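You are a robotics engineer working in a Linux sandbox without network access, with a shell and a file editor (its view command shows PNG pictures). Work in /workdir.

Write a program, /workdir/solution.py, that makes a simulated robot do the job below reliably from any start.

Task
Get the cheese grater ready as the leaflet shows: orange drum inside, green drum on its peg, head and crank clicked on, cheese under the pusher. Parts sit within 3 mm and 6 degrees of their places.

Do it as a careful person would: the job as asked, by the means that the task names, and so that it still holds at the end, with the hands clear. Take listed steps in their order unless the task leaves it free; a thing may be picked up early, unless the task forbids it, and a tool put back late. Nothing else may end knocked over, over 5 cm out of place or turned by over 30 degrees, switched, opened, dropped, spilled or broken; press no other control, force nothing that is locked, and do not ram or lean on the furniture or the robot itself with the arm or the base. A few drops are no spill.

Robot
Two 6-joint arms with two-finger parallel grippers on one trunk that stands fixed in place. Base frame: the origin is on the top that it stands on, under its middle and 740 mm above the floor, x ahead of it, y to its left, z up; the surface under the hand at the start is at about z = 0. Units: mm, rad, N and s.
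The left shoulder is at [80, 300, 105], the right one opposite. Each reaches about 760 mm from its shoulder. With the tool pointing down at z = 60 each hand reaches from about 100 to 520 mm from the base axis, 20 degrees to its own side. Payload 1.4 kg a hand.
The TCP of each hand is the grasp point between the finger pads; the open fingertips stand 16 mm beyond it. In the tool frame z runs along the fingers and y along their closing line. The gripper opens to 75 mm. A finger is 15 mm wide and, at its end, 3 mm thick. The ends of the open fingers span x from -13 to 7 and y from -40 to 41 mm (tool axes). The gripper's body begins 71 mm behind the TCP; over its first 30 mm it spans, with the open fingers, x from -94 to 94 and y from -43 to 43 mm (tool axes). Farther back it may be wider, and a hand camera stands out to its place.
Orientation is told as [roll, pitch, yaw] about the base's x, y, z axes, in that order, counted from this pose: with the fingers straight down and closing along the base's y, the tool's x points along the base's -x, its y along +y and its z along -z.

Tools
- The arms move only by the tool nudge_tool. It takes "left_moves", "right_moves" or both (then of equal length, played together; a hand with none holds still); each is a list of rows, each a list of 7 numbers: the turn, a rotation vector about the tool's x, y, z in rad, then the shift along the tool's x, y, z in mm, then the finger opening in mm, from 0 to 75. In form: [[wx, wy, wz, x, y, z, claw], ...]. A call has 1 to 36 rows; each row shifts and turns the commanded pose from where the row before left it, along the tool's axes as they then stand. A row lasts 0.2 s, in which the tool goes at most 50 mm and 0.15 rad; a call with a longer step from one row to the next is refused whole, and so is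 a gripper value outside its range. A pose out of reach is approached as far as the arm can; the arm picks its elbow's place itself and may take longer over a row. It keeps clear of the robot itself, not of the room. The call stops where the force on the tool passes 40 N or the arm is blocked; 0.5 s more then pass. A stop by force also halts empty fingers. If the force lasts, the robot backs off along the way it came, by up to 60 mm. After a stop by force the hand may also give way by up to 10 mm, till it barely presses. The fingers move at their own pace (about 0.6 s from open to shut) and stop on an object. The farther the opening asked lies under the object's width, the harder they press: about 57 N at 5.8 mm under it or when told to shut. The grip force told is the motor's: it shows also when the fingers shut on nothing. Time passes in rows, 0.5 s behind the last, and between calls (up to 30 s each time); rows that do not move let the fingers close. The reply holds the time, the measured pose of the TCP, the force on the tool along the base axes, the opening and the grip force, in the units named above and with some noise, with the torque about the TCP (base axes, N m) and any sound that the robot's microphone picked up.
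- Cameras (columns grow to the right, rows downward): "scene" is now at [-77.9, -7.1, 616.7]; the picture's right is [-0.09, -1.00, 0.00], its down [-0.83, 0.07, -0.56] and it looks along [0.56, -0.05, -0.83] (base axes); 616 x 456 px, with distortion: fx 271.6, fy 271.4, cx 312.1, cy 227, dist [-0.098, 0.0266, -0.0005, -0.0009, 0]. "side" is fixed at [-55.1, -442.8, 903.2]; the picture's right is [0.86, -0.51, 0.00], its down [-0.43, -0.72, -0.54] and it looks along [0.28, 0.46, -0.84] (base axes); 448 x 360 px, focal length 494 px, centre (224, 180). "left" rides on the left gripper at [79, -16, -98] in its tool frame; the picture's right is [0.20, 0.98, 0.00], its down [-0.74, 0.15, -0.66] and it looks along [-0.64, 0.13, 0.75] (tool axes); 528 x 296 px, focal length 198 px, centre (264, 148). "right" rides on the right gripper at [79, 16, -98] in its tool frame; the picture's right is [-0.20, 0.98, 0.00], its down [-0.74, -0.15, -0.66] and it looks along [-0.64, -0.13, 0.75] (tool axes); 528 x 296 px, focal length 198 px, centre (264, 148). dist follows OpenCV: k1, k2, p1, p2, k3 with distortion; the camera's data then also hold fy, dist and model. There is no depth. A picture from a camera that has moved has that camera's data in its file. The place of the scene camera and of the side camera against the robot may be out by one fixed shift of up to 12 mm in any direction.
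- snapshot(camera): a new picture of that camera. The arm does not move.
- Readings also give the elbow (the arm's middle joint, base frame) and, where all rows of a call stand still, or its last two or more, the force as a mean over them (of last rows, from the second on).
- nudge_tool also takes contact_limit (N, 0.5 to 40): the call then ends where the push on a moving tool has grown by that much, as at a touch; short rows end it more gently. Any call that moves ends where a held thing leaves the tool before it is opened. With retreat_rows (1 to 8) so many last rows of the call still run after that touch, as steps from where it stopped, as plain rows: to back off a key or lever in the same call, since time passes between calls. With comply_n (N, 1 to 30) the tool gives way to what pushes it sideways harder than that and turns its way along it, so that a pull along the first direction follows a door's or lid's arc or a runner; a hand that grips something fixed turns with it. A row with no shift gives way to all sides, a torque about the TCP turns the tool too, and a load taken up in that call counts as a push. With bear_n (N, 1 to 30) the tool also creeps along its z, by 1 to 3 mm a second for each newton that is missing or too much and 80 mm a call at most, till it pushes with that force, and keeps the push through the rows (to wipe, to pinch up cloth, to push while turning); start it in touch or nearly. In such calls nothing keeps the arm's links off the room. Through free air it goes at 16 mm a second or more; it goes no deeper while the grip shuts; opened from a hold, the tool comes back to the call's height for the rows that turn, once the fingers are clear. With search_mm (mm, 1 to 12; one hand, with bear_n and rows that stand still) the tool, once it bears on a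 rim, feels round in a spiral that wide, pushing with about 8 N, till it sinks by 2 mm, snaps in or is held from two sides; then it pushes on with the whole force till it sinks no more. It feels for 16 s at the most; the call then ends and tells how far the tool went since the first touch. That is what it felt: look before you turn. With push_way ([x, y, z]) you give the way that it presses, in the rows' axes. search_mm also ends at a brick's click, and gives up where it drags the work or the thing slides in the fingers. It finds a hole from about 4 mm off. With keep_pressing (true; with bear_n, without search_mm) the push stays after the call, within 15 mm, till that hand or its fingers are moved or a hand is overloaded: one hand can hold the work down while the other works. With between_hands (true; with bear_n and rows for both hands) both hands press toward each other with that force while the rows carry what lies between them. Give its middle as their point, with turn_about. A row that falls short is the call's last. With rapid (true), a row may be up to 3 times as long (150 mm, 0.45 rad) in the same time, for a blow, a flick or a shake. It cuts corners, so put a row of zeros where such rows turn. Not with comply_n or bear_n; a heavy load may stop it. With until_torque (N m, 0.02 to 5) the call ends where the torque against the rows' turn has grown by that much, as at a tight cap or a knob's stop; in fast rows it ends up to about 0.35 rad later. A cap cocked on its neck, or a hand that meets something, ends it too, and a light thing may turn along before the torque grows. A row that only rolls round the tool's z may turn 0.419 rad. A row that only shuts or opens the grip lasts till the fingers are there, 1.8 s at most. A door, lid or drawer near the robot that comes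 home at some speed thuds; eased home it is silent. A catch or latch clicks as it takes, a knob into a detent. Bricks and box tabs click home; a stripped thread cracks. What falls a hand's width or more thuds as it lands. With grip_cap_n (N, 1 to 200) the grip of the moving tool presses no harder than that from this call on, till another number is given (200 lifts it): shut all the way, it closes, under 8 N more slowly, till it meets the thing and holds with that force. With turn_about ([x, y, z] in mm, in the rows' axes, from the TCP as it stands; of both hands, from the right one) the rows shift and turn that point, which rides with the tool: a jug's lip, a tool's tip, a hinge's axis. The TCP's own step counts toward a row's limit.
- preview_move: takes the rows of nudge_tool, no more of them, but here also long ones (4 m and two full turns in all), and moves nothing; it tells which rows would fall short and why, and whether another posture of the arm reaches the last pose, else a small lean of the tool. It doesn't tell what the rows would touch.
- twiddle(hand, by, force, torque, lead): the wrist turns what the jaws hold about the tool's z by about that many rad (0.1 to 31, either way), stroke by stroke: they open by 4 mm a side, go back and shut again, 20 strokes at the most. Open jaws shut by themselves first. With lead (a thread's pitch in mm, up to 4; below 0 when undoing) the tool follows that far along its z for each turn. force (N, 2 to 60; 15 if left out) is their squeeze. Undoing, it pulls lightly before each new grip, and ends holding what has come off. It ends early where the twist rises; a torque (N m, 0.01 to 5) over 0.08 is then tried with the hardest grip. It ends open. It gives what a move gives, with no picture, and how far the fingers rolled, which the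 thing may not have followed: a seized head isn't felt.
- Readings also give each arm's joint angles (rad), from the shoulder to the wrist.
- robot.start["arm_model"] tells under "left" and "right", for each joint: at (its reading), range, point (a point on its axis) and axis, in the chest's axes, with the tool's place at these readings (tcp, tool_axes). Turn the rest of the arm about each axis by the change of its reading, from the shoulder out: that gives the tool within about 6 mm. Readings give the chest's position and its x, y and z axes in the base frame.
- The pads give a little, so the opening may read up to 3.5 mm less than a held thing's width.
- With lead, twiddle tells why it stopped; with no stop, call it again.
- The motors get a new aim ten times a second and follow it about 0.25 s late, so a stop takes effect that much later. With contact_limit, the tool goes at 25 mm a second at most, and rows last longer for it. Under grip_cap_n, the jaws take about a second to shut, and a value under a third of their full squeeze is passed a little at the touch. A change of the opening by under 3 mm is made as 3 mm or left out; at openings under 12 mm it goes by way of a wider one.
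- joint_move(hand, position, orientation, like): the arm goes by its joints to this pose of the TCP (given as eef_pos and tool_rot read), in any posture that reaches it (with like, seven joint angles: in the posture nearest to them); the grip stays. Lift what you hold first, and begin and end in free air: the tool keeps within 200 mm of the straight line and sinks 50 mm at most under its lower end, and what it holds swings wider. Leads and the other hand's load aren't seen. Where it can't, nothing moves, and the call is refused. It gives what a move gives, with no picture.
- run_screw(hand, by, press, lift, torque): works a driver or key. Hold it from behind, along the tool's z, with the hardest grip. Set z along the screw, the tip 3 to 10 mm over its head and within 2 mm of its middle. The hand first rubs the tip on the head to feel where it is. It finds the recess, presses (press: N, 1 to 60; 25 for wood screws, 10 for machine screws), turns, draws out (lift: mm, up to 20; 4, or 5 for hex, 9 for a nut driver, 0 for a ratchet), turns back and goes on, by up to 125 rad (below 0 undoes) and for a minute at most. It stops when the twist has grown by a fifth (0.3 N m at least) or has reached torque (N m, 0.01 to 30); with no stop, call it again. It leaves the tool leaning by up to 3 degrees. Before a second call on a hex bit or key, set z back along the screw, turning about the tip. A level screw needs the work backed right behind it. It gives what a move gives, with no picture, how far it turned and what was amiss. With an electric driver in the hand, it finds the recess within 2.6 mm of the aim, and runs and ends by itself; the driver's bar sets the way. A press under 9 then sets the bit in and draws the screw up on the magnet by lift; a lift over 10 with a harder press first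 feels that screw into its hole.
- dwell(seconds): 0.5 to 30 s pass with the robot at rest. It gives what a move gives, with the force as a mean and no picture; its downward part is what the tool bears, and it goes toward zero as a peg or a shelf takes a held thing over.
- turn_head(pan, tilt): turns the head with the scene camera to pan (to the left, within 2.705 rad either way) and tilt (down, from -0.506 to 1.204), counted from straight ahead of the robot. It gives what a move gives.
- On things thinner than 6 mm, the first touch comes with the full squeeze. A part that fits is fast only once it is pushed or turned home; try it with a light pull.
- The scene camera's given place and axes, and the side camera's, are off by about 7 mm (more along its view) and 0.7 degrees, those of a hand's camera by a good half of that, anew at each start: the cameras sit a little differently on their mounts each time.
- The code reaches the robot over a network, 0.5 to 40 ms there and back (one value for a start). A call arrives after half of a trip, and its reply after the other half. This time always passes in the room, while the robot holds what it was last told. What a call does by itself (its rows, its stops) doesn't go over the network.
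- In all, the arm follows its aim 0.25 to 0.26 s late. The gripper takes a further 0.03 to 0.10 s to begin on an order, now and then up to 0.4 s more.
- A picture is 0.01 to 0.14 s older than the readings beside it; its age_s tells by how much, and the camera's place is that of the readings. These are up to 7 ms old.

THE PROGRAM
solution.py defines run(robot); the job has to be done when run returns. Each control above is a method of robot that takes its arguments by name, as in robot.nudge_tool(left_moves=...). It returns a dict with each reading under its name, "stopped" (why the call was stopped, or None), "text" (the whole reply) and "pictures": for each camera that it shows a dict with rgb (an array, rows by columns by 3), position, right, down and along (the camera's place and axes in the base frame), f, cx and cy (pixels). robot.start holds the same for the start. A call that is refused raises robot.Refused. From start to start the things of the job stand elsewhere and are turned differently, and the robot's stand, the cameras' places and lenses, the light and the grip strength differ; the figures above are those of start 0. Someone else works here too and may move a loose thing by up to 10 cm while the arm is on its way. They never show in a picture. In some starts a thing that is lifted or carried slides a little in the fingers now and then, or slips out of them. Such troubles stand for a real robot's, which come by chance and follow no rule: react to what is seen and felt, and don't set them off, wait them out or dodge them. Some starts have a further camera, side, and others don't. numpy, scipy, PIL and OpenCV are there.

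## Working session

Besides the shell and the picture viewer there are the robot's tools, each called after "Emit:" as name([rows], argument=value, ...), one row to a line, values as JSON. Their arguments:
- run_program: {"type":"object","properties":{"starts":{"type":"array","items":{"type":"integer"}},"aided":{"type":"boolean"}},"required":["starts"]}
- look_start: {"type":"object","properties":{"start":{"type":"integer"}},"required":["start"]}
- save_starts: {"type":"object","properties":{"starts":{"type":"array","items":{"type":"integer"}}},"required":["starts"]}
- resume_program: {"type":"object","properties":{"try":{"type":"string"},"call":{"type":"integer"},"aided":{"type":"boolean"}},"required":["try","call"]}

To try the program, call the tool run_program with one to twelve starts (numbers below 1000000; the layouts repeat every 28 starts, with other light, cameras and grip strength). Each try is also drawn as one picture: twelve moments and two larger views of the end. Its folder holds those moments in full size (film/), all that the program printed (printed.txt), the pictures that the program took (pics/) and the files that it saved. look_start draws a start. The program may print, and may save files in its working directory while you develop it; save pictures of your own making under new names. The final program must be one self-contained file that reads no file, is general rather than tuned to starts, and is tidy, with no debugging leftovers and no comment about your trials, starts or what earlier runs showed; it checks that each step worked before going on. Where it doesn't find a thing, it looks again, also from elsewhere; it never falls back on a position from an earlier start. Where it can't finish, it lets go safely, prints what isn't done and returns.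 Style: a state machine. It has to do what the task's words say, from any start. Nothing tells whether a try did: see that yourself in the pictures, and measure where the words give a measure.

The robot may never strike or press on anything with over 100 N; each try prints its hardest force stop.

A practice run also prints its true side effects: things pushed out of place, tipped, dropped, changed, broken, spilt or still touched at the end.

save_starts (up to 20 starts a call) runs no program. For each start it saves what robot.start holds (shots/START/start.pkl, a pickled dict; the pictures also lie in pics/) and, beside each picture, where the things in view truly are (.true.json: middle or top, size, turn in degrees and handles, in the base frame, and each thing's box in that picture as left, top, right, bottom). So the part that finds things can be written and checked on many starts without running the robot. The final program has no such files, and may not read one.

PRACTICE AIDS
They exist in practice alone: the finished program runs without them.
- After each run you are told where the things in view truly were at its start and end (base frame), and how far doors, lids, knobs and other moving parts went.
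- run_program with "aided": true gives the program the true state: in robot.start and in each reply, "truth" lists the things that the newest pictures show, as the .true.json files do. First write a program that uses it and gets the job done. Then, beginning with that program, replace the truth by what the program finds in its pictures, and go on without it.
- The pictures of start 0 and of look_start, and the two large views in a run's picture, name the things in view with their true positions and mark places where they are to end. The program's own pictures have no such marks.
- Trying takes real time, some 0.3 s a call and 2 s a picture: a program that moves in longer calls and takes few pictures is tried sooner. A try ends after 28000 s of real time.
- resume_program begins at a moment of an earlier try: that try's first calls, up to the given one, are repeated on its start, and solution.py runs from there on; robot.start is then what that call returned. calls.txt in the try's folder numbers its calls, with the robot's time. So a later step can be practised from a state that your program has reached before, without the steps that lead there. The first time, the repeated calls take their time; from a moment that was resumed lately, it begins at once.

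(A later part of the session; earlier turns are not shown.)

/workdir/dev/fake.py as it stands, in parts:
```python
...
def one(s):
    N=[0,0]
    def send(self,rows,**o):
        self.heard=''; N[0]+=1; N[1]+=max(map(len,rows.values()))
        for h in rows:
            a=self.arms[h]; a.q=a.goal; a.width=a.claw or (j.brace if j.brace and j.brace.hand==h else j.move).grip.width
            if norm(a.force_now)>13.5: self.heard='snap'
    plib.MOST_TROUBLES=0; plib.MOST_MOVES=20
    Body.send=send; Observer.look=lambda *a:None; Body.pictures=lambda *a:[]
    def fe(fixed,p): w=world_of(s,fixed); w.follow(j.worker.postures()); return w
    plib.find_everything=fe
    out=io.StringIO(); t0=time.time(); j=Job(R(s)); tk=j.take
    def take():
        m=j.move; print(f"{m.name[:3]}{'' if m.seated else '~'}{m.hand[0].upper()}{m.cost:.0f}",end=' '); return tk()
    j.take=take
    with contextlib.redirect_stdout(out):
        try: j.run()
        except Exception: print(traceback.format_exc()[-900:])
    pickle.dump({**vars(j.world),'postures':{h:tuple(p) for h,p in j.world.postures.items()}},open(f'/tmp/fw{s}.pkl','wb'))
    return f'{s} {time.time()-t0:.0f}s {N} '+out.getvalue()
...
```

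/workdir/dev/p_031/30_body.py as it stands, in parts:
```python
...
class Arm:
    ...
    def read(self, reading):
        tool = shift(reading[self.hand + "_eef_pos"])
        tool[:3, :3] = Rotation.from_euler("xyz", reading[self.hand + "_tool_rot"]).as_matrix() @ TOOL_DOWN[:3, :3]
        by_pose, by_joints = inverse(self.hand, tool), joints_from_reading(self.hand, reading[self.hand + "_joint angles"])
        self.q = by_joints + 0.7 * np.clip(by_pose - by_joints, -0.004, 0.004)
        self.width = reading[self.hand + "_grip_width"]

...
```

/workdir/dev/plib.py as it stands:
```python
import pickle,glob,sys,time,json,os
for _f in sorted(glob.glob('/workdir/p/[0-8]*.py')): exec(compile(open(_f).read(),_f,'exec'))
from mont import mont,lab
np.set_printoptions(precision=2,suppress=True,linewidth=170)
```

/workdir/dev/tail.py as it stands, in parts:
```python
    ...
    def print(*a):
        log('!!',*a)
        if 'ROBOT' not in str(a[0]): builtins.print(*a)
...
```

```bash
cd /workdir/dev; sed -i 's/plib.MOST_TROUBLES=0/plib.MOST_TROUBLES=1/' fake.py; cat ends.sh; bash ends.sh 031 | cut -c1-230; grep -n -B22 -A25 'out of the left' ../runs/031_start73/trace.txt | sed 's/ LOW.*//' | cut -c1-220
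```

```text
#!/bin/bash
# ends.sh RUN : true end offsets, line-ups and pushes per start
for d in /workdir/runs/$(printf %03d $((10#$1)))_start*; do echo -n "${d##*start}: "; grep END $d/trace.txt | sed -E 's/  END (...)[a-z ]* aside.*ang ([0-9.]+) TRUE(\([^)]*\)).*/\1\3\2/' | cut -c1-30 | tr '\n' ' '; echo " lineups $(grep -c 'line up' $d/trace.txt)"; done
100: cup(0.6 -1.0 0.0)0.5 gre(-0.8 0.2 0.5)0.2 hea(0.8 -0.9 0.1)0.8 ora(0.4 0.5 -1.7)0.3 cra(-0.0 0.1 -2.1)0.6 che(-2.4 -1.6 0.0)0.1 pus(-0.3 -1.0 -0.2)0.8  lineups 7
102: cup(0.6 -0.0 0.0)0.2 gre(0.2 1.2 0.5)0.1 hea(-0.2 -0.9 0.1)0.2 ora(0.3 0.5 -1.7)0.5 cra(0.8 0.4 -1.1)0.5 che(-1.5 -1.6 0.0)0.1 pus(-1.4 0.0 -0.2)2.3  lineups 7
103: cup(0.7 -0.4 0.0)0.2 gre(-0.0 0.0 0.5)0.1 hea(0.2 -0.6 0.1)0.8 ora(0.3 0.5 -1.7)0.2 cra(0.8 0.4 -1.1)0.4 che(0.5 -0.6 0.0)0.1 pus(0.6 0.0 -0.2)3.5  lineups 7
104: cup(-0.4 -1.0 0.0)0.8 gre(0.2 1.2 0.5)0.3 hea(0.8 0.1 0.1)0.9 ora(-0.7 -0.5 -1.7)0.3 cra(2.8 -1.6 -1.1)4.7 che(0.5 -0.6 0.0)0.1 pus(1.6 -1.0 -0.2)0.8  lineups 7
73: cup(0.4 -1.3 0.0)0.4 gre(0.9 1.2 0.5)0.2 hea(0.3 -0.1 0.1)2.1 ora(-0.0 -0.5 -1.7)0.6 cra(0.8 -0.8 -2.1)0.6 che(-0.1 -0.4 0.0)1.1 pus(-0.1 -0.8 -0.2)1.1  lineups 7
93: cup(1.6 -0.0 0.0)0.3 gre(-0.8 -0.8 0.5)0.5 hea(1.8 -0.9 0.1)1.1 ora(-0.6 0.5 -1.7)0.3 cra(-1.0 0.1 -1.1)1.0 che(0.6 0.4 0.0)0.1 pus(1.7 -0.0 -0.2)0.5  lineups 7
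94: cup(0.6 -1.0 0.0)0.2 gre(0.2 0.2 0.5)0.1 hea(0.8 -0.9 0.1)0.5 ora(0.3 0.5 -1.7)0.4 cra(-0.2 0.4 -2.1)0.4 che(-1.5 0.4 0.0)0.1 pus(-2.4 0.0 -0.2)3.0  lineups 7
95: cup(0.6 -0.0 0.0)0.4 gre(0.2 -0.8 0.5)0.1 hea(0.8 -0.9 0.1)1.5 ora(-0.7 0.5 -1.7)0.3 cra(-1.4 0.7 -2.1)1.7 che(-0.6 -0.5 0.0)0.2 pus(-1.5 -1.0 -0.2)2.9  lineups 7
96: cup(0.6 -1.6 0.0)0.5 gre(0.4 0.5 0.5)0.2 hea(0.4 -1.2 0.1)0.2 ora(0.3 0.5 -1.7)0.3 cra(-0.4 0.7 -1.1)0.5 che(-1.6 -0.5 0.0)0.8 pus(-1.5 0.0 -0.2)0.2  lineups 7
97: cup(0.5 0.3 0.0)0.1 gre(0.8 -0.1 0.5)0.2 hea(0.5 0.3 0.1)0.6 ora(0.3 -0.5 -1.7)0.3 cra(1.4 -1.1 -1.1)0.7 che(1.3 1.5 0.0)0.3 pus(2.4 -0.9 -0.2)1.5  lineups 7
98: cup(0.6 -0.0 0.0)0.6 gre(-0.8 0.2 0.5)0.1 hea(0.8 0.1 0.1)0.6 ora(-0.7 -0.5 -1.7)0.4 cra(-2.2 -0.6 -1.1)1.1 che(-1.5 -0.6 0.0)0.0 pus(-0.4 0.0 -0.2)2.1  lineups 7
99: cup(1.6 -0.0 0.0)0.2 gre(0.2 0.2 0.5)0.2 hea(0.8 0.1 0.1)0.5 ora(-0.7 0.5 -1.7)0.5 cra(-0.2 0.4 -1.1)1.1 che(1.5 0.4 0.0)0.3 pus(-0.4 1.0 -0.2)1.4  lineups 7
263-  [361] cheese 0.88/99 aside(-0.6 1.2 0.0) out 80.6 ang 2.0 TRUE(-0.1 1.6 81.0) err(1.7 4.8 -0.0) dyaw 0.2 tilt 2.6/3
264-  [361] head 0.83/268 aside(-1.5 0.2 0.0) out -1.1 ang 1.0 TRUE(1.3 -0.1 0.1) err(0.4 4.9 0.4) dyaw 0.2 tilt 0.6/0
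265-    line up
266-  [364] cheese 0.94/99 aside(0.4 0.6 -0.0) out 68.6 ang 0.6 TRUE(0.9 0.6 69.0) err(1.3 4.8 -0.0) dyaw -0.5 tilt 1.0/1
267-  [364] head 0.79/259 aside(-0.9 -0.0 0.0) out -1.0 ang 1.1 TRUE(1.3 -0.1 0.1) err(0.8 4.7 0.3) dyaw 0.3 tilt 0.5/0
268-  [367] cheese 0.94/100 aside(0.9 -0.3 -0.0) out 65.9 ang 0.2 TRUE(0.9 -0.4 66.0) err(1.7 4.9 0.0) dyaw 0.2 tilt 0.7/1
269-  [367] head 0.80/243 aside(-0.7 -0.1 0.0) out -1.2 ang 1.1 TRUE(1.3 -0.1 0.1) err(0.8 4.6 0.2) dyaw 0.3 tilt 0.5/0
270-  [370] cheese 0.90/70 aside(1.0 0.9 -0.0) out 52.8 ang 0.4 TRUE(0.9 1.6 53.0) err(1.6 3.9 -0.3) dyaw 0.1 tilt 0.4/1
271-  [370] head 0.78/232 aside(-0.7 -0.2 0.0) out -1.4 ang 1.1 TRUE(1.3 -0.1 0.1) err(0.8 4.5 -0.1) dyaw 0.3 tilt 0.5/0
272-  [373] cheese 0.91/50 aside(-0.5 -0.1 0.0) out 40.6 ang 0.3 TRUE(-0.1 0.6 41.0) err(1.1 3.9 -0.6) dyaw 0.2 tilt 0.3/0
273-  [373] head 0.83/253 aside(-0.7 -0.2 0.0) out -1.5 ang 1.2 TRUE(1.3 -0.1 0.1) err(0.8 4.5 -0.2) dyaw 0.3 tilt 0.6/0
274-RELEASE [373] t=632 cpu=134
275-  [375] claw right 40 -> 39.5 force 0.0
276-  [376] claw right 58 -> 57.5 force 0.1
277-  [379] cheese 0.00/0 aside(-0.0 -0.0 0.0) out 0.0 ang 0.1 TRUE(-1.1 -0.4 0.0) err(2.2 4.9 -0.4) dyaw 0.3 tilt 0.4/2
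278-CHOOSE [379] t=638 cpu=135
279-TAKE [379] t=638 cpu=135 pusher left seated=True cost 1.8 w46 at(-3.9 0.0 58.7) z(0.1 0.0 -1.0)->(0.0 -1.0 -0.2) (162.1 168.2 23.2)->(282.3 -60.7 217.6)
280-  [382] pusher 0.92/90 err(0.2 1.9 2.3) dyaw 4.5 tilt 84.7/85
281-  [384] pusher 0.93/138 err(0.5 1.8 2.2) dyaw -0.8 tilt 84.8/85
282-  [385] claw left 0 -> 45.0 force 58.1
283-  [387] pusher 0.92/117 err(-0.3 2.4 2.7) dyaw -0.1 tilt 34.9/35
284-FIT [387] t=657 cpu=137
285:!! fit: a pose is out of the left arm's reach
286-RECOVER [387] t=657 cpu=137
287-SET_ASIDE [389] t=661 cpu=137
288-!!   [390] ROBOT None ["left hand out of reach, approached as far as the arm can: row 9 (row 9: the arm would meet the robot's body; short by 5.0 mm and 0.087 rad)"]
289-!! set_aside: the left arm fell short
290-RECOVER [390] t=663 cpu=137
291-!!   [392] ROBOT None ["left hand out of reach, approached as far as the arm can: row 1 (row 1: the arm would meet the robot's body; short by 4.0 mm and 0.0 rad)"]
292-!!   [393] ROBOT None ["left hand out of reach, approached as far as the arm can: row 1 (row 1: the arm would meet the robot's body; short by 3.0 mm and 0.017 rad)"]
293-  [394] claw left 50 -> 50.2 force 0.2
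294-  [395] claw left 68 -> 68.2 force 0.0
295-SURVEY [396] t=670 cpu=137
296-  [427] cheese 0.87/39 aside(-0.9 -0.5 0.0) out 1.2 ang 1.1 TRUE(-1.1 -0.4 0.0) err(1.7 3.9 1.0) dyaw 0.9 tilt 0.3/2
297-  [427] pusher 0.19/293 err(7.8 13.2 51.3) dyaw 6.5 tilt 68.6/85
298-  [427] green drum 0.65/888 aside(0.2 0.1 -0.0) out 0.6 ang 0.2 TRUE(0.9 1.2 0.5) err(1.8 3.2 0.4) dyaw 0.0 tilt 0.7/0
299-  [427] orange drum 0.86/323 aside(0.1 0.0 -0.1) out -1.1 ang 0.4 TRUE(-0.0 0.5 -1.7) err(1.5 2.5 1.3) dyaw 0.0 tilt 89.7/90
300-  [427] head 0.79/1278 aside(-0.2 0.1 0.0) out -1.2 ang 1.0 TRUE(1.3 -0.1 0.1) err(1.5 4.0 -0.1) dyaw 0.2 tilt 0.6/0
301-  [427] stand 0.84/887 err(2.0 4.1 0.8) dyaw 0.2 tilt 0.5/0
302-  [427] crank 0.83/386 aside(0.1 0.0 -0.1) out 1.7 ang 0.5 TRUE(-0.2 0.2 -1.1) err(2.0 2.3 0.7) dyaw 127.2 tilt 90.2/90
303-  [427] cup 0.72/724 aside(0.3 -1.6 -0.0) out 0.3 ang 0.3 TRUE(0.4 -1.3 0.0) err(1.5 3.7 1.4) dyaw 0.0 tilt 0.2/0
304-CHOOSE [427] t=743 cpu=149
305-TAKE [427] t=743 cpu=149 pusher left seated=False cost 6.8 w46 at(-3.9 0.0 57.3) z(-0.2 -0.2 -1.0)->(0.2 -0.1 -1.0) (160.4 162.8 22.8)->(217.3 211.0 33.4)
306-  [429] pusher 0.92/104 err(0.9 2.8 1.8) dyaw -3.4 tilt 84.8/85
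307-  [431] pusher 0.91/152 err(1.0 2.7 2.2) dyaw -4.5 tilt 85.7/85
308-  [432] claw left 0 -> 45.0 force 58.2
309-  [434] pusher 0.86/140 err(0.7 2.3 1.9) dyaw -3.3 tilt 85.9/85
310-SET_ASIDE [434] t=761 cpu=151
```

```bash
cd /workdir/dev; grep -A90 'TAKE.*crank.*seated=True' ../runs/031_start104/trace.txt | grep -v ' head \| ft ' | sed 's/ LOW.*//' | cut -c1-150 | tail -62
```

```text
TAKE [447] t=893 cpu=180 crank right seated=True cost 2.3 w26 at(-1.6 -0.9 20.3) z(0.0 0.2 -1.0)->(0.3 0.9 -0.2) (239.3 -387.2 12.8)->(259.0 -67.4 157
  [450] crank 0.93/93 err(-2.5 1.9 1.0) dyaw -0.1 tilt 0.2/0
  [452] crank 0.91/110 err(-2.5 1.9 1.0) dyaw -0.1 tilt 0.3/0
  [454] crank 0.91/163 err(-2.5 1.7 1.1) dyaw -0.2 tilt 0.6/0
  [455] claw right 0 -> 24.5 force 51.0
  [457] crank 0.93/146 err(-2.8 1.6 2.0) dyaw 0.4 tilt 2.0/1
FIT [457] t=910 cpu=181
  [459] orange drum 0.78/51 aside(0.0 -0.0 -0.1) out -0.5 ang 0.2 TRUE(-0.7 0.5 -1.7) err(-3.1 2.7 2.3) dyaw 0.0 tilt 89.9/90
  [461] orange drum 0.86/42 aside(-0.0 0.0 -0.1) out -0.4 ang 0.3 TRUE(-0.7 0.5 -1.7) err(-3.0 2.7 2.2) dyaw 0.0 tilt 89.7/90
  [463] orange drum 0.87/42 aside(-0.0 0.0 -0.1) out -0.3 ang 0.3 TRUE(-0.7 0.5 -1.7) err(-3.1 2.9 2.0) dyaw 0.0 tilt 89.9/90
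  [464] claw left 0 -> 55.3 force 51.0
  [468] crank 0.80/152 aside(0.6 -0.1 -1.5) out 42.5 ang 0.9 TRUE(-9.2 -38.6 -2.1) err(-3.5 0.3 1.2) dyaw 134.3 tilt 89.4/91
    line up
  [471] crank 0.79/148 aside(-1.4 0.3 -0.7) out 30.2 ang 0.5 TRUE(-8.2 -26.6 -1.1) err(-2.9 0.9 0.7) dyaw 134.8 tilt 89.8/92
  [474] crank 0.78/148 aside(0.0 -0.0 -0.2) out 25.6 ang 0.3 TRUE(-6.2 -21.6 -1.1) err(-2.4 0.2 1.1) dyaw 20.8 tilt 90.2/92
  [477] crank 0.81/150 aside(0.5 -0.1 -1.6) out 12.2 ang 0.3 TRUE(-3.2 -8.6 -2.1) err(-2.2 0.2 0.7) dyaw 61.1 tilt 90.1/92
  [480] crank 0.72/162 aside(1.5 -0.3 -1.1) out 1.3 ang 1.1 TRUE(-0.2 0.4 -2.1) err(-1.9 1.4 1.2) dyaw 63.5 tilt 89.8/91
  [484] crank 0.67/165 aside(0.8 -0.2 -0.2) out -1.2 ang 0.6 TRUE(0.8 0.4 -2.1) err(-2.4 2.8 2.0) dyaw 14.9 tilt 90.2/91
  [487] crank 0.65/167 aside(1.1 -0.2 -0.2) out -1.1 ang 0.6 TRUE(0.8 0.4 -2.1) err(-1.9 2.6 2.0) dyaw 12.1 tilt 90.2/91
    push 2.5
  [490] crank 0.65/164 aside(1.1 -0.2 0.2) out -1.0 ang 0.5 TRUE(0.8 1.4 -2.1) err(-1.7 2.4 2.3) dyaw -3.5 tilt 90.4/91
    push 6.0
  [494] crank 0.64/165 aside(0.9 -0.2 0.1) out -1.4 ang 0.3 TRUE(-1.4 1.7 -2.1) err(-1.6 2.9 2.2) dyaw -9.8 tilt 90.4/90
    push 10.9
  [498] crank 0.60/164 aside(0.6 -0.1 0.3) out -1.8 ang 0.4 TRUE(-1.4 1.7 -2.1) err(-1.7 3.3 2.5) dyaw -6.4 tilt 90.3/90
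    push 17.8
!!   [500] ROBOT None ['heard: snap']
  [502] crank 0.53/168 aside(0.3 -0.1 1.2) out -3.7 ang 0.2 TRUE(-0.2 2.4 -1.1) err(-1.5 4.2 2.6) dyaw -18.2 tilt 90.2/90
RELEASE [503] t=987 cpu=189
  [505] claw right 30 -> 30.4 force 0.0
  [506] claw right 48 -> 48.3 force 0.1
  [510] orange drum 0.73/34 aside(0.6 -0.1 0.5) out -0.3 ang 0.2 TRUE(0.3 -0.5 -0.7) err(-3.0 3.0 1.8) dyaw 0.0 tilt 90.2/90
  [512] claw left 62 -> 62.3 force 0.0
  [513] claw left 75 -> 74.9 force 0.1
  [516] crank 0.76/108 aside(0.5 -0.1 0.8) out -1.7 ang 3.9 TRUE(1.8 -1.6 -1.1) err(-2.2 4.4 2.8) dyaw -13.6 tilt 89.4/90
CHOOSE [516] t=1000 cpu=190
TAKE [516] t=1000 cpu=190 cheese right seated=True cost 0.7 w36 at(-7.7 0.0 37.4) z(-0.2 0.4 -0.9)->(0.2 0.8 -0.6) (160.3 -218.8 22.5)->(269.6 -28.5 1
  [519] cheese 0.92/55 err(-2.7 1.7 1.2) dyaw 2.7 tilt 17.5/17
  [521] cheese 0.90/74 err(-3.0 1.5 1.1) dyaw 2.5 tilt 17.4/17
  [522] claw right 0 -> 35.7 force 6.6
  [524] cheese 0.93/66 err(-2.3 1.9 1.6) dyaw 2.7 tilt 17.5/17
FIT [524] t=1021 cpu=191
  [528] cheese 0.86/110 aside(-0.6 -4.1 0.0) out 78.8 ang 0.3 TRUE(0.5 -4.6 78.0) err(-3.3 3.3 1.8) dyaw 4.3 tilt 0.8/90
    line up
  [531] cheese 0.85/110 aside(-0.8 -0.3 0.0) out 68.1 ang 0.2 TRUE(0.5 -0.6 67.0) err(-3.5 3.3 2.2) dyaw 0.6 tilt 0.5/90
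  [534] cheese 0.89/101 aside(-0.2 0.1 0.0) out 65.3 ang 0.4 TRUE(0.5 -0.6 65.0) err(-2.6 3.7 1.4) dyaw -10.7 tilt 0.5/90
  [537] cheese 0.85/75 aside(0.1 0.4 -0.0) out 53.2 ang 0.3 TRUE(1.5 0.4 53.0) err(-3.2 3.0 1.3) dyaw -37.9 tilt 0.9/89
  [540] cheese 0.87/55 aside(0.7 0.3 -0.0) out 41.3 ang 0.3 TRUE(1.5 0.4 41.0) err(-2.9 2.8 1.4) dyaw 37.2 tilt 0.5/90
RELEASE [540] t=1040 cpu=194
  [542] claw right 40 -> 39.5 force 0.1
  [543] claw right 58 -> 57.7 force 0.0
  [546] cheese 0.00/0 aside(0.0 -0.0 -0.0) out -0.0 ang 0.0 TRUE(0.5 -0.6 0.0) err(-3.2 3.4 0.9) dyaw -0.6 tilt 0.6/90
CHOOSE [546] t=1045 cpu=195
TAKE [546] t=1045 cpu=195 pusher left seated=True cost 0.5 w52 at(0.0 3.5 60.0) z(0.9 0.1 -0.5)->(0.8 -0.2 -0.5) (441.5 326.0 13.3)->(269.9 -28.2 219.
  [549] pusher 0.86/98 err(-5.2 3.9 1.1) dyaw 0.3 tilt 0.3/0
  [551] pusher 0.58/120 err(-5.2 4.0 0.9) dyaw 0.2 tilt 0.3/0
  [552] claw left 0 -> 51.1 force 50.7
  [554] pusher 0.66/118 err(-5.6 2.9 1.4) dyaw -0.3 tilt 0.6/0
FIT [554] t=1060 cpu=197
  [558] pusher 0.83/175 aside(-0.3 -1.0 0.0) out 47.1 ang 0.4 TRUE(0.6 -1.0 46.8) err(-2.8 2.9 1.2) dyaw 0.4 tilt 1.0/2
    line up
  [561] pusher 0.81/177 aside(0.4 -0.6 -0.0) out 30.1 ang 0.3 TRUE(1.6 -1.0 29.8) err(-3.2 3.2 1.4) dyaw 0.5 tilt 0.8/1
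```

```bash
cd /workdir; for n in crank pusher head 'orange drum'; do echo -n "$n: "; grep -h "END $n  aside" runs/02[5-9]*/trace.txt runs/03*/trace.txt | sed -E 's/.*ang ([0-9.]+).*/\1/' | sort -rn | head -14 | tr '\n' ' '; echo; done; ls -d runs/02[5-9]* runs/03* | wc -l; grep -h "END orange drum  aside" runs/02[5-9]*/trace.txt runs/03*/trace.txt | sed -E 's/.*TRUE\(([^)]*)\).*/\1/' | awk '{print sqrt($1*$1+$2*$2+$3*$3), $0}' | sort -rn | head -5;  grep -h "END pusher  aside" runs/02[5-9]*/trace.txt runs/03*/trace.txt | sed -E 's/.*TRUE\(([^)]*)\).*/\1/' | awk '{print sqrt($1*$1+$2*$2+$3*$3), $0}' | sort -rn | head -8; grep -h "END cheese  aside" runs/02[5-9]*/trace.txt runs/03*/trace.txt | sed -E 's/.*TRUE\(([^)]*)\).*/\1/' | awk '{print sqrt($1*$1+$2*$2+$3*$3), $0}' | sort -rn | head -8
```

```text
crank: 12.6 8.3 4.7 4.5 3.9 3.8 3.1 2.6 2.5 2.5 2.2 2.1 2.0 1.9 
pusher: 4.3 3.8 3.5 3.4 3.4 3.4 3.2 3.0 3.0 3.0 3.0 2.9 2.9 2.9 
head: 3.6 3.1 3.1 2.9 2.4 2.4 2.3 2.3 2.3 2.2 2.1 2.0 2.0 2.0 
orange drum: 2.3 2.1 1.7 1.6 1.6 1.4 1.3 1.2 1.1 1.0 1.0 0.8 0.7 0.7 
84
2.90345 1.3 2.5 -0.7
2.61343 0.3 2.5 -0.7
2.37276 -0.7 1.5 -1.7
2.28692 0.3 1.5 -1.7
2.28692 0.3 1.5 -1.7
3.91024 2.5 -3.0 -0.2
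3.91024 -2.5 -3.0 -0.2
3.9 3.4 -1.9 -0.2
3.36006 1.5 -3.0 -0.2
3.0348 0.4 -2.9 0.8
2.97993 1.0 -2.8 -0.2
2.88617 2.7 -1.0 -0.2
2.60768 2.6 0.0 -0.2
56.8975 3.6 9.4 56.0
3.9 -1.5 -3.6 0.0
3.9 -1.5 -3.6 0.0
3.73363 1.3 -3.5 0.0
3.64005 -1.0 -3.5 0.0
3.53836 -2.4 -2.6 0.0
3.43657 0.5 3.4 0.0
3.18434 -1.7 -2.5 1.0
```

```bash
cd /workdir; grep "END crank  aside" runs/02[5-9]*/trace.txt runs/03*/trace.txt | grep -E 'ang (12.6|8.3|4.5|3.9|3.8) ' | cut -c1-120; for f in $(grep -l -E "END crank  aside.*ang (12.6|8.3|4.5) " runs/02[5-9]*/trace.txt runs/03*/trace.txt); do echo $f; grep -A200 'TAKE.*crank.*seated=True' $f | grep -E 'crank|snap|RELEASE|orange|!!' | sed 's/ LOW.*//; s/ err.*//' | cut -c1-120 | grep -B4 -A9 snap | head -24; done
```

```text
runs/025_start14/trace.txt:  END crank  aside(-0.0 -0.0 -0.6) out 2.8 ang 3.9 TRUE(0.2 -0.2 -1.1) err(5.8 -2.1 3.9) dyaw
runs/027_start28/trace.txt:  END crank  aside(-0.1 0.0 -0.4) out -1.8 ang 12.6 TRUE(-5.6 3.9 -0.1) err(0.7 -1.7 0.7) dya
runs/027_start41/trace.txt:  END crank  aside(-0.3 0.1 -0.8) out -0.4 ang 3.8 TRUE(-3.2 1.4 -1.1) err(3.6 1.3 1.5) dyaw 
runs/028_start45/trace.txt:  END crank  aside(-0.0 0.0 -0.3) out 0.7 ang 8.3 TRUE(5.0 0.2 -2.1) err(6.6 4.2 0.6) dyaw 0.
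runs/030_start93/trace.txt:  END crank  aside(-0.0 0.0 -0.0) out -1.5 ang 4.5 TRUE(-2.0 -0.9 -0.1) err(-1.7 8.2 2.6) dya
runs/027_start28/trace.txt
  [329] crank 0.76/45 aside(0.2 -0.1 0.1) out -0.7 ang 0.2 TRUE(2.8 1.4 -2.1)
  [333] crank 0.83/55 aside(-0.3 0.1 -0.3) out -1.0 ang 4.7 TRUE(2.8 1.4 -1.1)
  [337] crank 0.80/57 aside(-0.3 0.1 -0.1) out -1.0 ang 0.5 TRUE(-0.2 2.4 -2.1)
  [341] crank 0.76/57 aside(-0.4 0.1 -0.1) out -0.8 ang 0.6 TRUE(-0.2 2.4 -2.1)
!!   [342] ROBOT None ['heard: snap']
  [344] crank 0.75/59 aside(-0.1 0.0 0.1) out -1.7 ang 0.8 TRUE(-0.2 2.4 -1.1)
RELEASE [345] t=555 cpu=84
  [352] orange drum 0.73/243 aside(0.2 -0.0 0.1) out -2.1 ang 0.3 TRUE(0.3 -0.5 -0.7)
  [358] crank 0.72/105 aside(0.2 -0.0 -0.3) out 1.8 ang 0.4 TRUE(-0.2 -0.6 -1.1)
RELEASE [371] t=600 cpu=89
RELEASE [405] t=646 cpu=94
  [411] cheese 0.00/0 aside(-0.1 0.2 0.0) out -2.2 ang 0.2 TRUE(-1.6 -0.5 0.0)
!!   [412] ROBOT None ['heard: thud', 'heard: thud']
  [443] crank 0.04/436 aside(0.1 -0.0 -0.3) out 1.6 ang 0.2 TRUE(-7.6 3.9 -0.1)
runs/028_start45/trace.txt
  [305] crank 0.67/36 aside(0.2 0.0 -0.0) out 2.1 ang 0.5 TRUE(5.0 0.2 -1.1)
  [309] crank 0.67/34 aside(0.3 0.0 0.0) out 0.9 ang 0.4 TRUE(5.0 1.2 -1.1)
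  [313] crank 0.64/35 aside(0.0 -0.0 -0.1) out -0.1 ang 0.5 TRUE(5.0 2.2 -1.1)
  [317] crank 0.60/35 aside(0.1 -0.0 -0.2) out -0.5 ang 0.6 TRUE(4.0 3.2 -1.1)
!!   [318] ROBOT None ['heard: snap']
  [320] crank 0.65/34 aside(0.2 0.0 0.3) out -1.6 ang 0.4 TRUE(4.0 4.2 -1.1)
RELEASE [321] t=526 cpu=72
  [328] orange drum 0.77/246 aside(-0.2 0.0 0.9) out -2.1 ang 0.6 TRUE(0.0 -0.5 -0.7)
  [334] crank 0.50/98 aside(0.6 -0.0 0.0) out 2.7 ang 1.0 TRUE(4.0 0.2 -2.1)
!! take: the cheese is not where it was
  [377] orange drum 0.86/362 aside(0.0 -0.0 0.1) out -0.8 ang 0.3 TRUE(0.0 0.5 -0.7)
  [377] crank 0.77/395 aside(0.3 0.0 -0.9) out 1.1 ang 8.0 TRUE(4.0 0.2 -2.1)
RELEASE [412] t=667 cpu=85
RELEASE [448] t=718 cpu=89
runs/030_start93/trace.txt
  [448] crank 0.80/147 aside(0.9 -0.2 -1.3) out -2.7 ang 1.5 TRUE(1.8 3.4 -2.1)
  [451] crank 0.77/145 aside(1.0 -0.2 -1.2) out -3.0 ang 1.7 TRUE(0.8 4.4 -2.1)
  [455] crank 0.81/149 aside(0.9 -0.2 -1.8) out -3.1 ang 3.1 TRUE(0.8 4.4 -2.1)
  [459] crank 0.77/158 aside(0.9 -0.2 -1.3) out -3.3 ang 3.2 TRUE(-0.0 4.1 -1.1)
!!   [460] ROBOT None ['heard: snap']
  [462] crank 0.80/162 aside(0.6 -0.1 -0.6) out -4.0 ang 3.0 TRUE(-1.0 4.1 -1.1)
RELEASE [463] t=644 cpu=112
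  [470] orange drum 0.72/232 aside(1.1 -0.3 -0.8) out -0.8 ang 0.9 TRUE(0.4 0.5 -0.7)
  [476] crank 0.86/107 aside(0.6 -0.2 -0.2) out -1.2 ang 1.8 TRUE(-1.0 0.1 -1.1)
!! fit: the cheese does not go home
RELEASE [590] t=764 cpu=130
```

```bash
cd /workdir; cat p/*.py > /tmp/final.py; cat > dev/lint.py <<'E'
import ast,re,collections
s=open('/tmp/final.py').read(); t=ast.parse(s)
loads=collections.Counter(); stores=collections.Counter()
for n in ast.walk(t):
    if isinstance(n,ast.Name): (loads if isinstance(n.ctx,ast.Load) else stores)[n.id]+=1
    if isinstance(n,ast.Attribute): (loads if isinstance(n.ctx,ast.Load) else stores)[n.attr]+=1
    if isinstance(n,(ast.FunctionDef,ast.ClassDef)): stores[n.name]+=1
    if isinstance(n,ast.alias): stores[n.asname or n.name]+=1
print('unused',[k for k in stores if not loads[k]])
for f in ast.walk(t):
    if isinstance(f,ast.FunctionDef):
        L={n.id for n in ast.walk(f) if isinstance(n,ast.Name) and isinstance(n.ctx,ast.Load)}
        S={n.id for n in ast.walk(f) if isinstance(n,ast.Name) and isinstance(n.ctx,ast.Store)}|{a.arg for a in f.args.args}
        if S-L-{'_','self'}: print(f.name,S-L)
print('long',collections.Counter(min(len(l)//5*5,140) for l in s.split('\n') if len(l)>115))
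print('no doc',[f.name for f in ast.walk(t) if isinstance(f,(ast.FunctionDef,ast.ClassDef)) and not ast.get_docstring(f) and f.end_lineno-f.lineno>7])
E
python3 dev/lint.py; awk 'length>120 {print FILENAME":"FNR": "$0}' p/*.py
```

```text
unused ['_']
glide {'arm'}
long Counter({115: 48, 120: 44, 125: 20, 130: 8, 135: 2})
no doc ['stand_shape', 'head_shape', 'drum_shape', 'crank_shape', 'Worker', '__init__', '__init__', 'send', '__init__', '__init__', 'mark_robot', 'send', 'travel', 'insert', 'run', 'survey', 'set_aside', 'fit', 'release']
p/00_head.py:3: The parts' shapes are fitted to the camera pictures, together with the arms' own errors. A planner picks hands, grips and
p/20_shapes.py:12:     return np.array([(sx * (length / 2 - corner) + corner * math.cos(a), sy * (width / 2 - corner) + corner * math.sin(a), z)
p/20_shapes.py:13:                      for k, (sx, sy) in enumerate(((1, 1), (-1, 1), (-1, -1), (1, -1))) for a in (k + arc) * math.pi / 2])
p/20_shapes.py:132: FINGER = np.array([(-73, -90.5, 6, 18.4, 5), (-61, -90.5, 6, 18.4, 5), (-55, -67.8, 6.8, 21.1, 2.8), (-40, -49, 8.2, 15.2, 1.4),
p/20_shapes.py:138:     fingers = [([rectangle(b - a, t, z) + ((a + b) / 2, s * ((opening + t) / 2 + back), 0) for z, a, b, t, back in FINGER], BLACK)
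p/20_shapes.py:160: ARM_BALLS = {1: np.vstack([(0, -12, 5, 52), (0, 12, 5, 52), ball_row((0, 0, 60, 42), (0, 0, 200, 42), 4), (0, 0, 258, 52)]),
p/20_shapes.py:274:     prisms = [Prism(44, 34, 0, 40, HOPPER), cylinder(32, -43, 43, BARREL), Prism(51.1, 44.9, 80, HOPPER_TOP, HOPPER, wall=2.5)]
p/20_shapes.py:281:     rests = [SAME, turn("y", 90 * DEG), turn("y", -90 * DEG), turn("x", 87 * DEG), turn("x", -87 * DEG), turn("x", math.pi)]
p/20_shapes.py:286:     profile = [(24, 85), (24, 15.5), (24, 0), (29.1, 0), (29.1, 15.5), (27.3, 15.5), (27.3, 89.3), (27.6, 92.3), (25, 95), (7.6, 95),
p/20_shapes.py:319:     mesh = Mesh(lathe([(13, 0), (13, 19.3)], WHITE, n=24), stack([(66, 16.9, 0), (66, 16.9, 6.9)], WHITE, shift(42, 0, 0)),
p/20_shapes.py:344:     return Shape(Mesh(stack([(720, 280, 0), (720, 280, BOARD_TOP)], BEECH)), [Prism(720, 280, -20, BOARD_TOP)], all_round(2),
p/20_shapes.py:348: SHAPES = {"stand": stand_shape(), "green drum": drum_shape(GREEN), "board": board_shape(), "orange drum": drum_shape(ORANGE),
p/30_body.py:35:         by_pose, by_joints = inverse(self.hand, tool), joints_from_reading(self.hand, reading[self.hand + "_joint angles"])
p/30_body.py:40:         """The pose that comes with a picture is newer than the readings. All such poses together tell the camera's mount."""
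p/30_body.py:77:     rows = np.max([norm(steps[:, :3]) / 0.125, norm(steps[:, 3:]) / 38, abs(np.diff(fine, axis=0)).max(1) / 0.18], axis=0)
p/30_body.py:114:         """Runs the arms through their lists of joint angles together, while their forces build up, and rests for a row."""
p/30_body.py:115:         ramps = {hand: [arm.goal] * math.ceil(norm(arm.force - arm.force_now) / FORCE_STEP - 0.01) for hand, arm in self.arms.items()}
p/30_body.py:118:         paths = {hand: np.vstack([self.arms[hand].q, path, *[path[-1]] * (n - len(path))]) for hand, path in paths.items()}
p/40_pictures.py:4: HUES = np.array([(.43, .045, .15, .04), (-.13, .24, .08, .09), (.28, .18, .07, .05), (.17, .24, .05, .06), (.03, .04, .035, .035),
p/40_pictures.py:78:         """How much each pixel speaks for a colour. White and the board are told by their brightness too, and the leaflet
p/45_world.py:11: USUAL_ERRORS = {"sag": np.array([0, 0, 0, 0.2, 0.2, 0.2]) * DEG, "play": 0.13 * DEG, "base": (0, -0.85 * DEG, 0, 0, 0, 0)}
p/45_world.py:32:         spreads.update({camera: FIXED_CAMERA_ERRORS for camera in fixed_cameras}, **{name: np.zeros(6) for name in SHAPES})
p/45_world.py:247:             self.errors = self.accepted + self.covariance @ np.linalg.solve(np.eye(len(pull)) + weight @ self.covariance, pull)
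p/50_finding.py:19:         rays = np.dstack([*np.indices(alike.shape)[::-1], np.ones(alike.shape)]) @ (camera[:3, :3] @ inv(picture.lens)).T
p/50_finding.py:38:     """Points on a resting part that should show its colours and points beside it that should not, with their weights."""
p/50_finding.py:44:     on, beside = (np.searchsorted(np.cumsum(w), (np.arange(n) + 0.5) / n * w.sum()) for w, n in ((on, 90), (beside, 60)))
p/50_finding.py:46:     return (np.vstack([points[on] - 2 * normals[on], points[beside] + 12 * normals[beside]]), colours[np.r_[on, beside]],
p/60_space.py:19:     squares = norm(points)[..., None] ** 2 + norm(centres)[..., None, :] ** 2 - 2 * points @ np.swapaxes(centres, -1, -2)
p/60_space.py:28:     """One arm's true kinematics and all that is in its way; `other` is the posture of the other arm, if not the present."""
p/60_space.py:42:         self.balls = np.vstack([self.balls, np.c_[apply(world.base(hand), centres), radii + PARKING_ROOM * is_parked(hand, q)]])
p/60_space.py:54:         """Joint angles for tool poses, with the tool leaning outward a little where the wrist cannot bend far enough."""
p/60_space.py:57:         return self.joints(pivot @ turn("y", np.clip(1.6 * (JOINT_HIGH[3] - 0.045 - q[..., 3]), -0.2, 0)) @ inv(pivot) @ tools)
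p/60_space.py:65:         gaps = np.minimum((flat[:, 2] - self.floor - radii) * (4 if "board" in close else 1), (self.walls - flat[:, :2]).min(1) - radii)
p/60_space.py:69:             gaps[near] = np.minimum(gaps[near], (shape.distance(T, flat[near]) - radii[near]) * (4 if name in close else 1))
p/60_space.py:100:             nodes += rng.uniform(0.1, 1, (count, 1)) * rng.normal((0, -0.35, -0.25, 0, 0, 0), width / JOINT_LEVERS, (count, 6))
p/60_space.py:105:         usual = np.vstack([np.clip(raised, JOINT_LOW + 0.04, JOINT_HIGH - 0.04), PARKED * MIRROR[self.hand], scatter(60, 90)])
p/60_space.py:107:             nodes = explore(ends, scatter(700, 300), toll) if hard else usual[self.clearance(usual, opening, loaded=True) > 12]
p/60_space.py:133:     """The nodes that lead from the first to the second. A leg's toll is asked only once the leg lies on the best way."""
p/65_plans.py:35:     """For each pose of a part and each grip, the cost of taking or leaving it there, and the twin that is best for that."""
p/65_plans.py:45:     q = np.vstack([space.joints(tools[None]), space.joints_leaning(np.stack([tools @ shift(0, 0, -STAND_OFF / 3), tools @ BACK])),
p/65_plans.py:70:     outline = np.vstack([np.linspace(a, b, int(norm(b - a) / 15) + 2) for a, b in zip(corners, np.roll(corners, 1, axis=0))])
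p/65_plans.py:87:     taken = np.vstack([footprint(other, T) for other, T in others.things.items()] + [TRUNK_BALLS, *keep_clear]) * (1, 1, 0, 1)
p/65_plans.py:93:         costs = shortfall(room - radius, 12, 100) + shortfall(abs(edge) - foot, 6, 50) / 5 + abs(reach - 370).min(0) / 300
p/65_plans.py:120:     """The first move of the cheapest chain that brings a part to its seat or, given the stand's track, out of the way."""
p/65_plans.py:129:     costs, twins = np.full((len(poses), 2 * len(shape.grips)), np.inf), np.zeros((len(poses), 2 * len(shape.grips)), int)
p/65_plans.py:158:     """Grips (columns) and poses (rows) that lead from the first row to a goal in at most three moves, and their cost."""
p/65_plans.py:193:                 return plan_move(world, other, shunned[other], [world.pose(name), *(track if len(track) else [world.pose("stand")])])
p/65_plans.py:203:     return Move(name, hand, shape.grips[costs.argmin()], *[seat @ shape.twins[twins[costs.argmin()]]] * 2, True, costs.min())
p/65_plans.py:216:     cameras = shift(point) @ cameras @ shift(-rng.uniform((-0.25, -0.35, 1), (0.25, 0, 1), (n, 3)) * rng.uniform(150, 320, (n, 1)))
p/65_plans.py:234:     """How ill a pose of the stand suits the arms, which work on the head from both ends. It must be level on the board."""
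p/65_plans.py:244:     for x, y, yaw in BEST_SITE + SITE_LEEWAY * grid(np.linspace(-1, 0.8, 10), np.linspace(-1.2, 0.8, 6), (-0.7, 0, 0.7)):
p/65_plans.py:258:     q = np.hstack([space.joints(ends), space.joints(shift(0, 0, STAND_LIFT) @ track @ poses), space.joints_leaning(ends @ BACK)])
p/65_plans.py:273:         gaps = {name: np.array([shape.prisms[0].distance(T, balls[:, :3] * (1, 1, 0) + 20 * Z) - balls[:, 3] for T in track]).min(1)
p/70_skills.py:38:             self.doubted |= {name for name in scores.keys() & SEATS if scores[name].count > 40 and scores[name].share < 0.2}
p/70_skills.py:57:         self.play({hand: np.vstack([paced(hand, leg, 0.8 if len(space.load) else 1) for leg in zip(corners, corners[1:])])})
p/70_skills.py:95:                 q = np.clip(q + rng.normal(size=6) * 40 * min(variant, 1) / JOINT_LEVERS, JOINT_LOW + 0.1, JOINT_HIGH - 0.1)
p/70_skills.py:118:                     world.walls = np.maximum(world.walls, part_balls(name, world.pose(name))[:, :2].max(0) + WALL_MARGIN)
p/70_skills.py:167:             up = way_out(name, place_of(self.world, name)) * (SEATS[name].depth + SEATS[name].lead - standing_out(self.world, name)[1])
p/70_skills.py:182:         touching = space.gaps(apply(shift(np.outer(drops, -Z)) @ self.world.pose(hand), space.load[:, :3]), 0).min(1) < 0
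p/70_skills.py:188:             self.arms[hand].force = Z * sum(SHAPES[name].weight for name in self.world.local if self.world.carrier(name) == hand)
p/70_skills.py:212:         self.play({move.hand: paced(move.hand, self.joints(move.hand, np.array([self.world.pose(move.hand), *tools])), 0.7)})
p/70_skills.py:248:         """Sets the force with which the held part is pushed toward its seat, and with which a bracing hand pushes back."""
p/70_skills.py:258:         tip, out = apply(self.world.pose(move.name), SEATS[move.name].tip), way_out(move.name, place_of(self.world, move.name))
p/80_job.py:45:             tools = [shift(0, 0, z) @ about(T[:3, 3], from_step([*(axis * z / 400), 0, 0, 0])) @ T for z in range(0, 121, 30)]
p/80_job.py:122:         """Frees the hands after trouble. A part that is still held goes back to its old place, or else straight down."""
```

```bash
cd /workdir/dev; export OMP_NUM_THREADS=1; timeout 400 python3 fake.py 3 7 8 17 19 20 > /tmp/fake_before.txt; cat /tmp/fake_before.txt; cat find2.py; timeout 170 python3 find2.py '031_start9[34]' > /tmp/find_before.txt; cat /tmp/find_before.txt
```

```text
3 48s [217, 2179] hea~R0 cup~L0 sta~R0 cupL0 greR0 heaR1 ora~R8 oraL4 craR3 cheR1 pusR1 The grater is ready.
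7 45s [232, 2277] cup~R0 pus~L1 sta~R3 cupR0 greR0 hea~R5 heaL2 ora~R9 oraL3 cra~R9 craR7 cheR3 pusL0 The grater is ready.
8 60s [228, 2238] cup~R0 pus~R0 sta~R1 cupR0 greR0 hea~L9 heaR2 ora~L9 ora~L6 oraL2 craR5 cheR1 pusR0 The grater is ready.
17 41s [206, 2059] cupL0 greR0 heaR1 ora~R10 ora~R6 oraL1 cra~R9 craR7 cheR1 pus~L6 pusL2 The grater is ready.
19 51s [216, 2139] cup~R0 sta~R1 cupR0 greR0 hea~L14 heaL5 ora~L9 oraL2 cra~R9 craR7 cheR1 pusL0 The grater is ready.
20 33s [182, 1817] sta~R1 cupL0 greR0 heaL6 ora~L6 oraL3 craR3 cheR1 pusL0 The grater is ready.
"""find2.py 'glob': rerun first sight on the first survey of dev runs"""
from rlib import *
from multiprocessing import Pool
def one(d):
    run,s=os.path.basename(d).split('_start'); R=Run(run,s); _,P=R.at(0); tr=R.truth(R.snaps[0][1]); t0=time.process_time()
    w=find_everything([c for c in R.G if c not in HANDS],P); sc=w.fit(P,list(w.local),3)[1]
    txt=f'{run}/{s} {time.process_time()-t0:.0f}s '
    for n in SHAPES:
        if n not in w.local: txt+=f'{n[:3]}:NONE '; continue
        txt+=f'{n[:3]}:{sc[n].share*100:.0f} '
        if n in tr:
            e=cmp(w,n,tr[n])
            if norm(e[:3]-cmp(w,'stand',tr['stand'])[:3]+[12*(n=='leaflet'),0,0])>6+6*(n in SCENERY) or abs(e[3:]).max()>4 and tr[n]['tilt']<20: txt+=f'<<{e.round()}>> '
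    return txt
if __name__=='__main__':
    for t in Pool(2).imap(one,sorted(d for g in sys.argv[1:] for d in glob.glob(f'/workdir/runs/{g}'))): print(t,flush=True)
031/93 29s sta:82 gre:79 boa:89 ora:65 hea:87 che:92 lea:74 cup:86 cra:86 pus:85 
031/94 35s sta:82 gre:78 boa:86 ora:75 hea:86 che:92 lea:73 cup:88 cra:84 pus:80 
```

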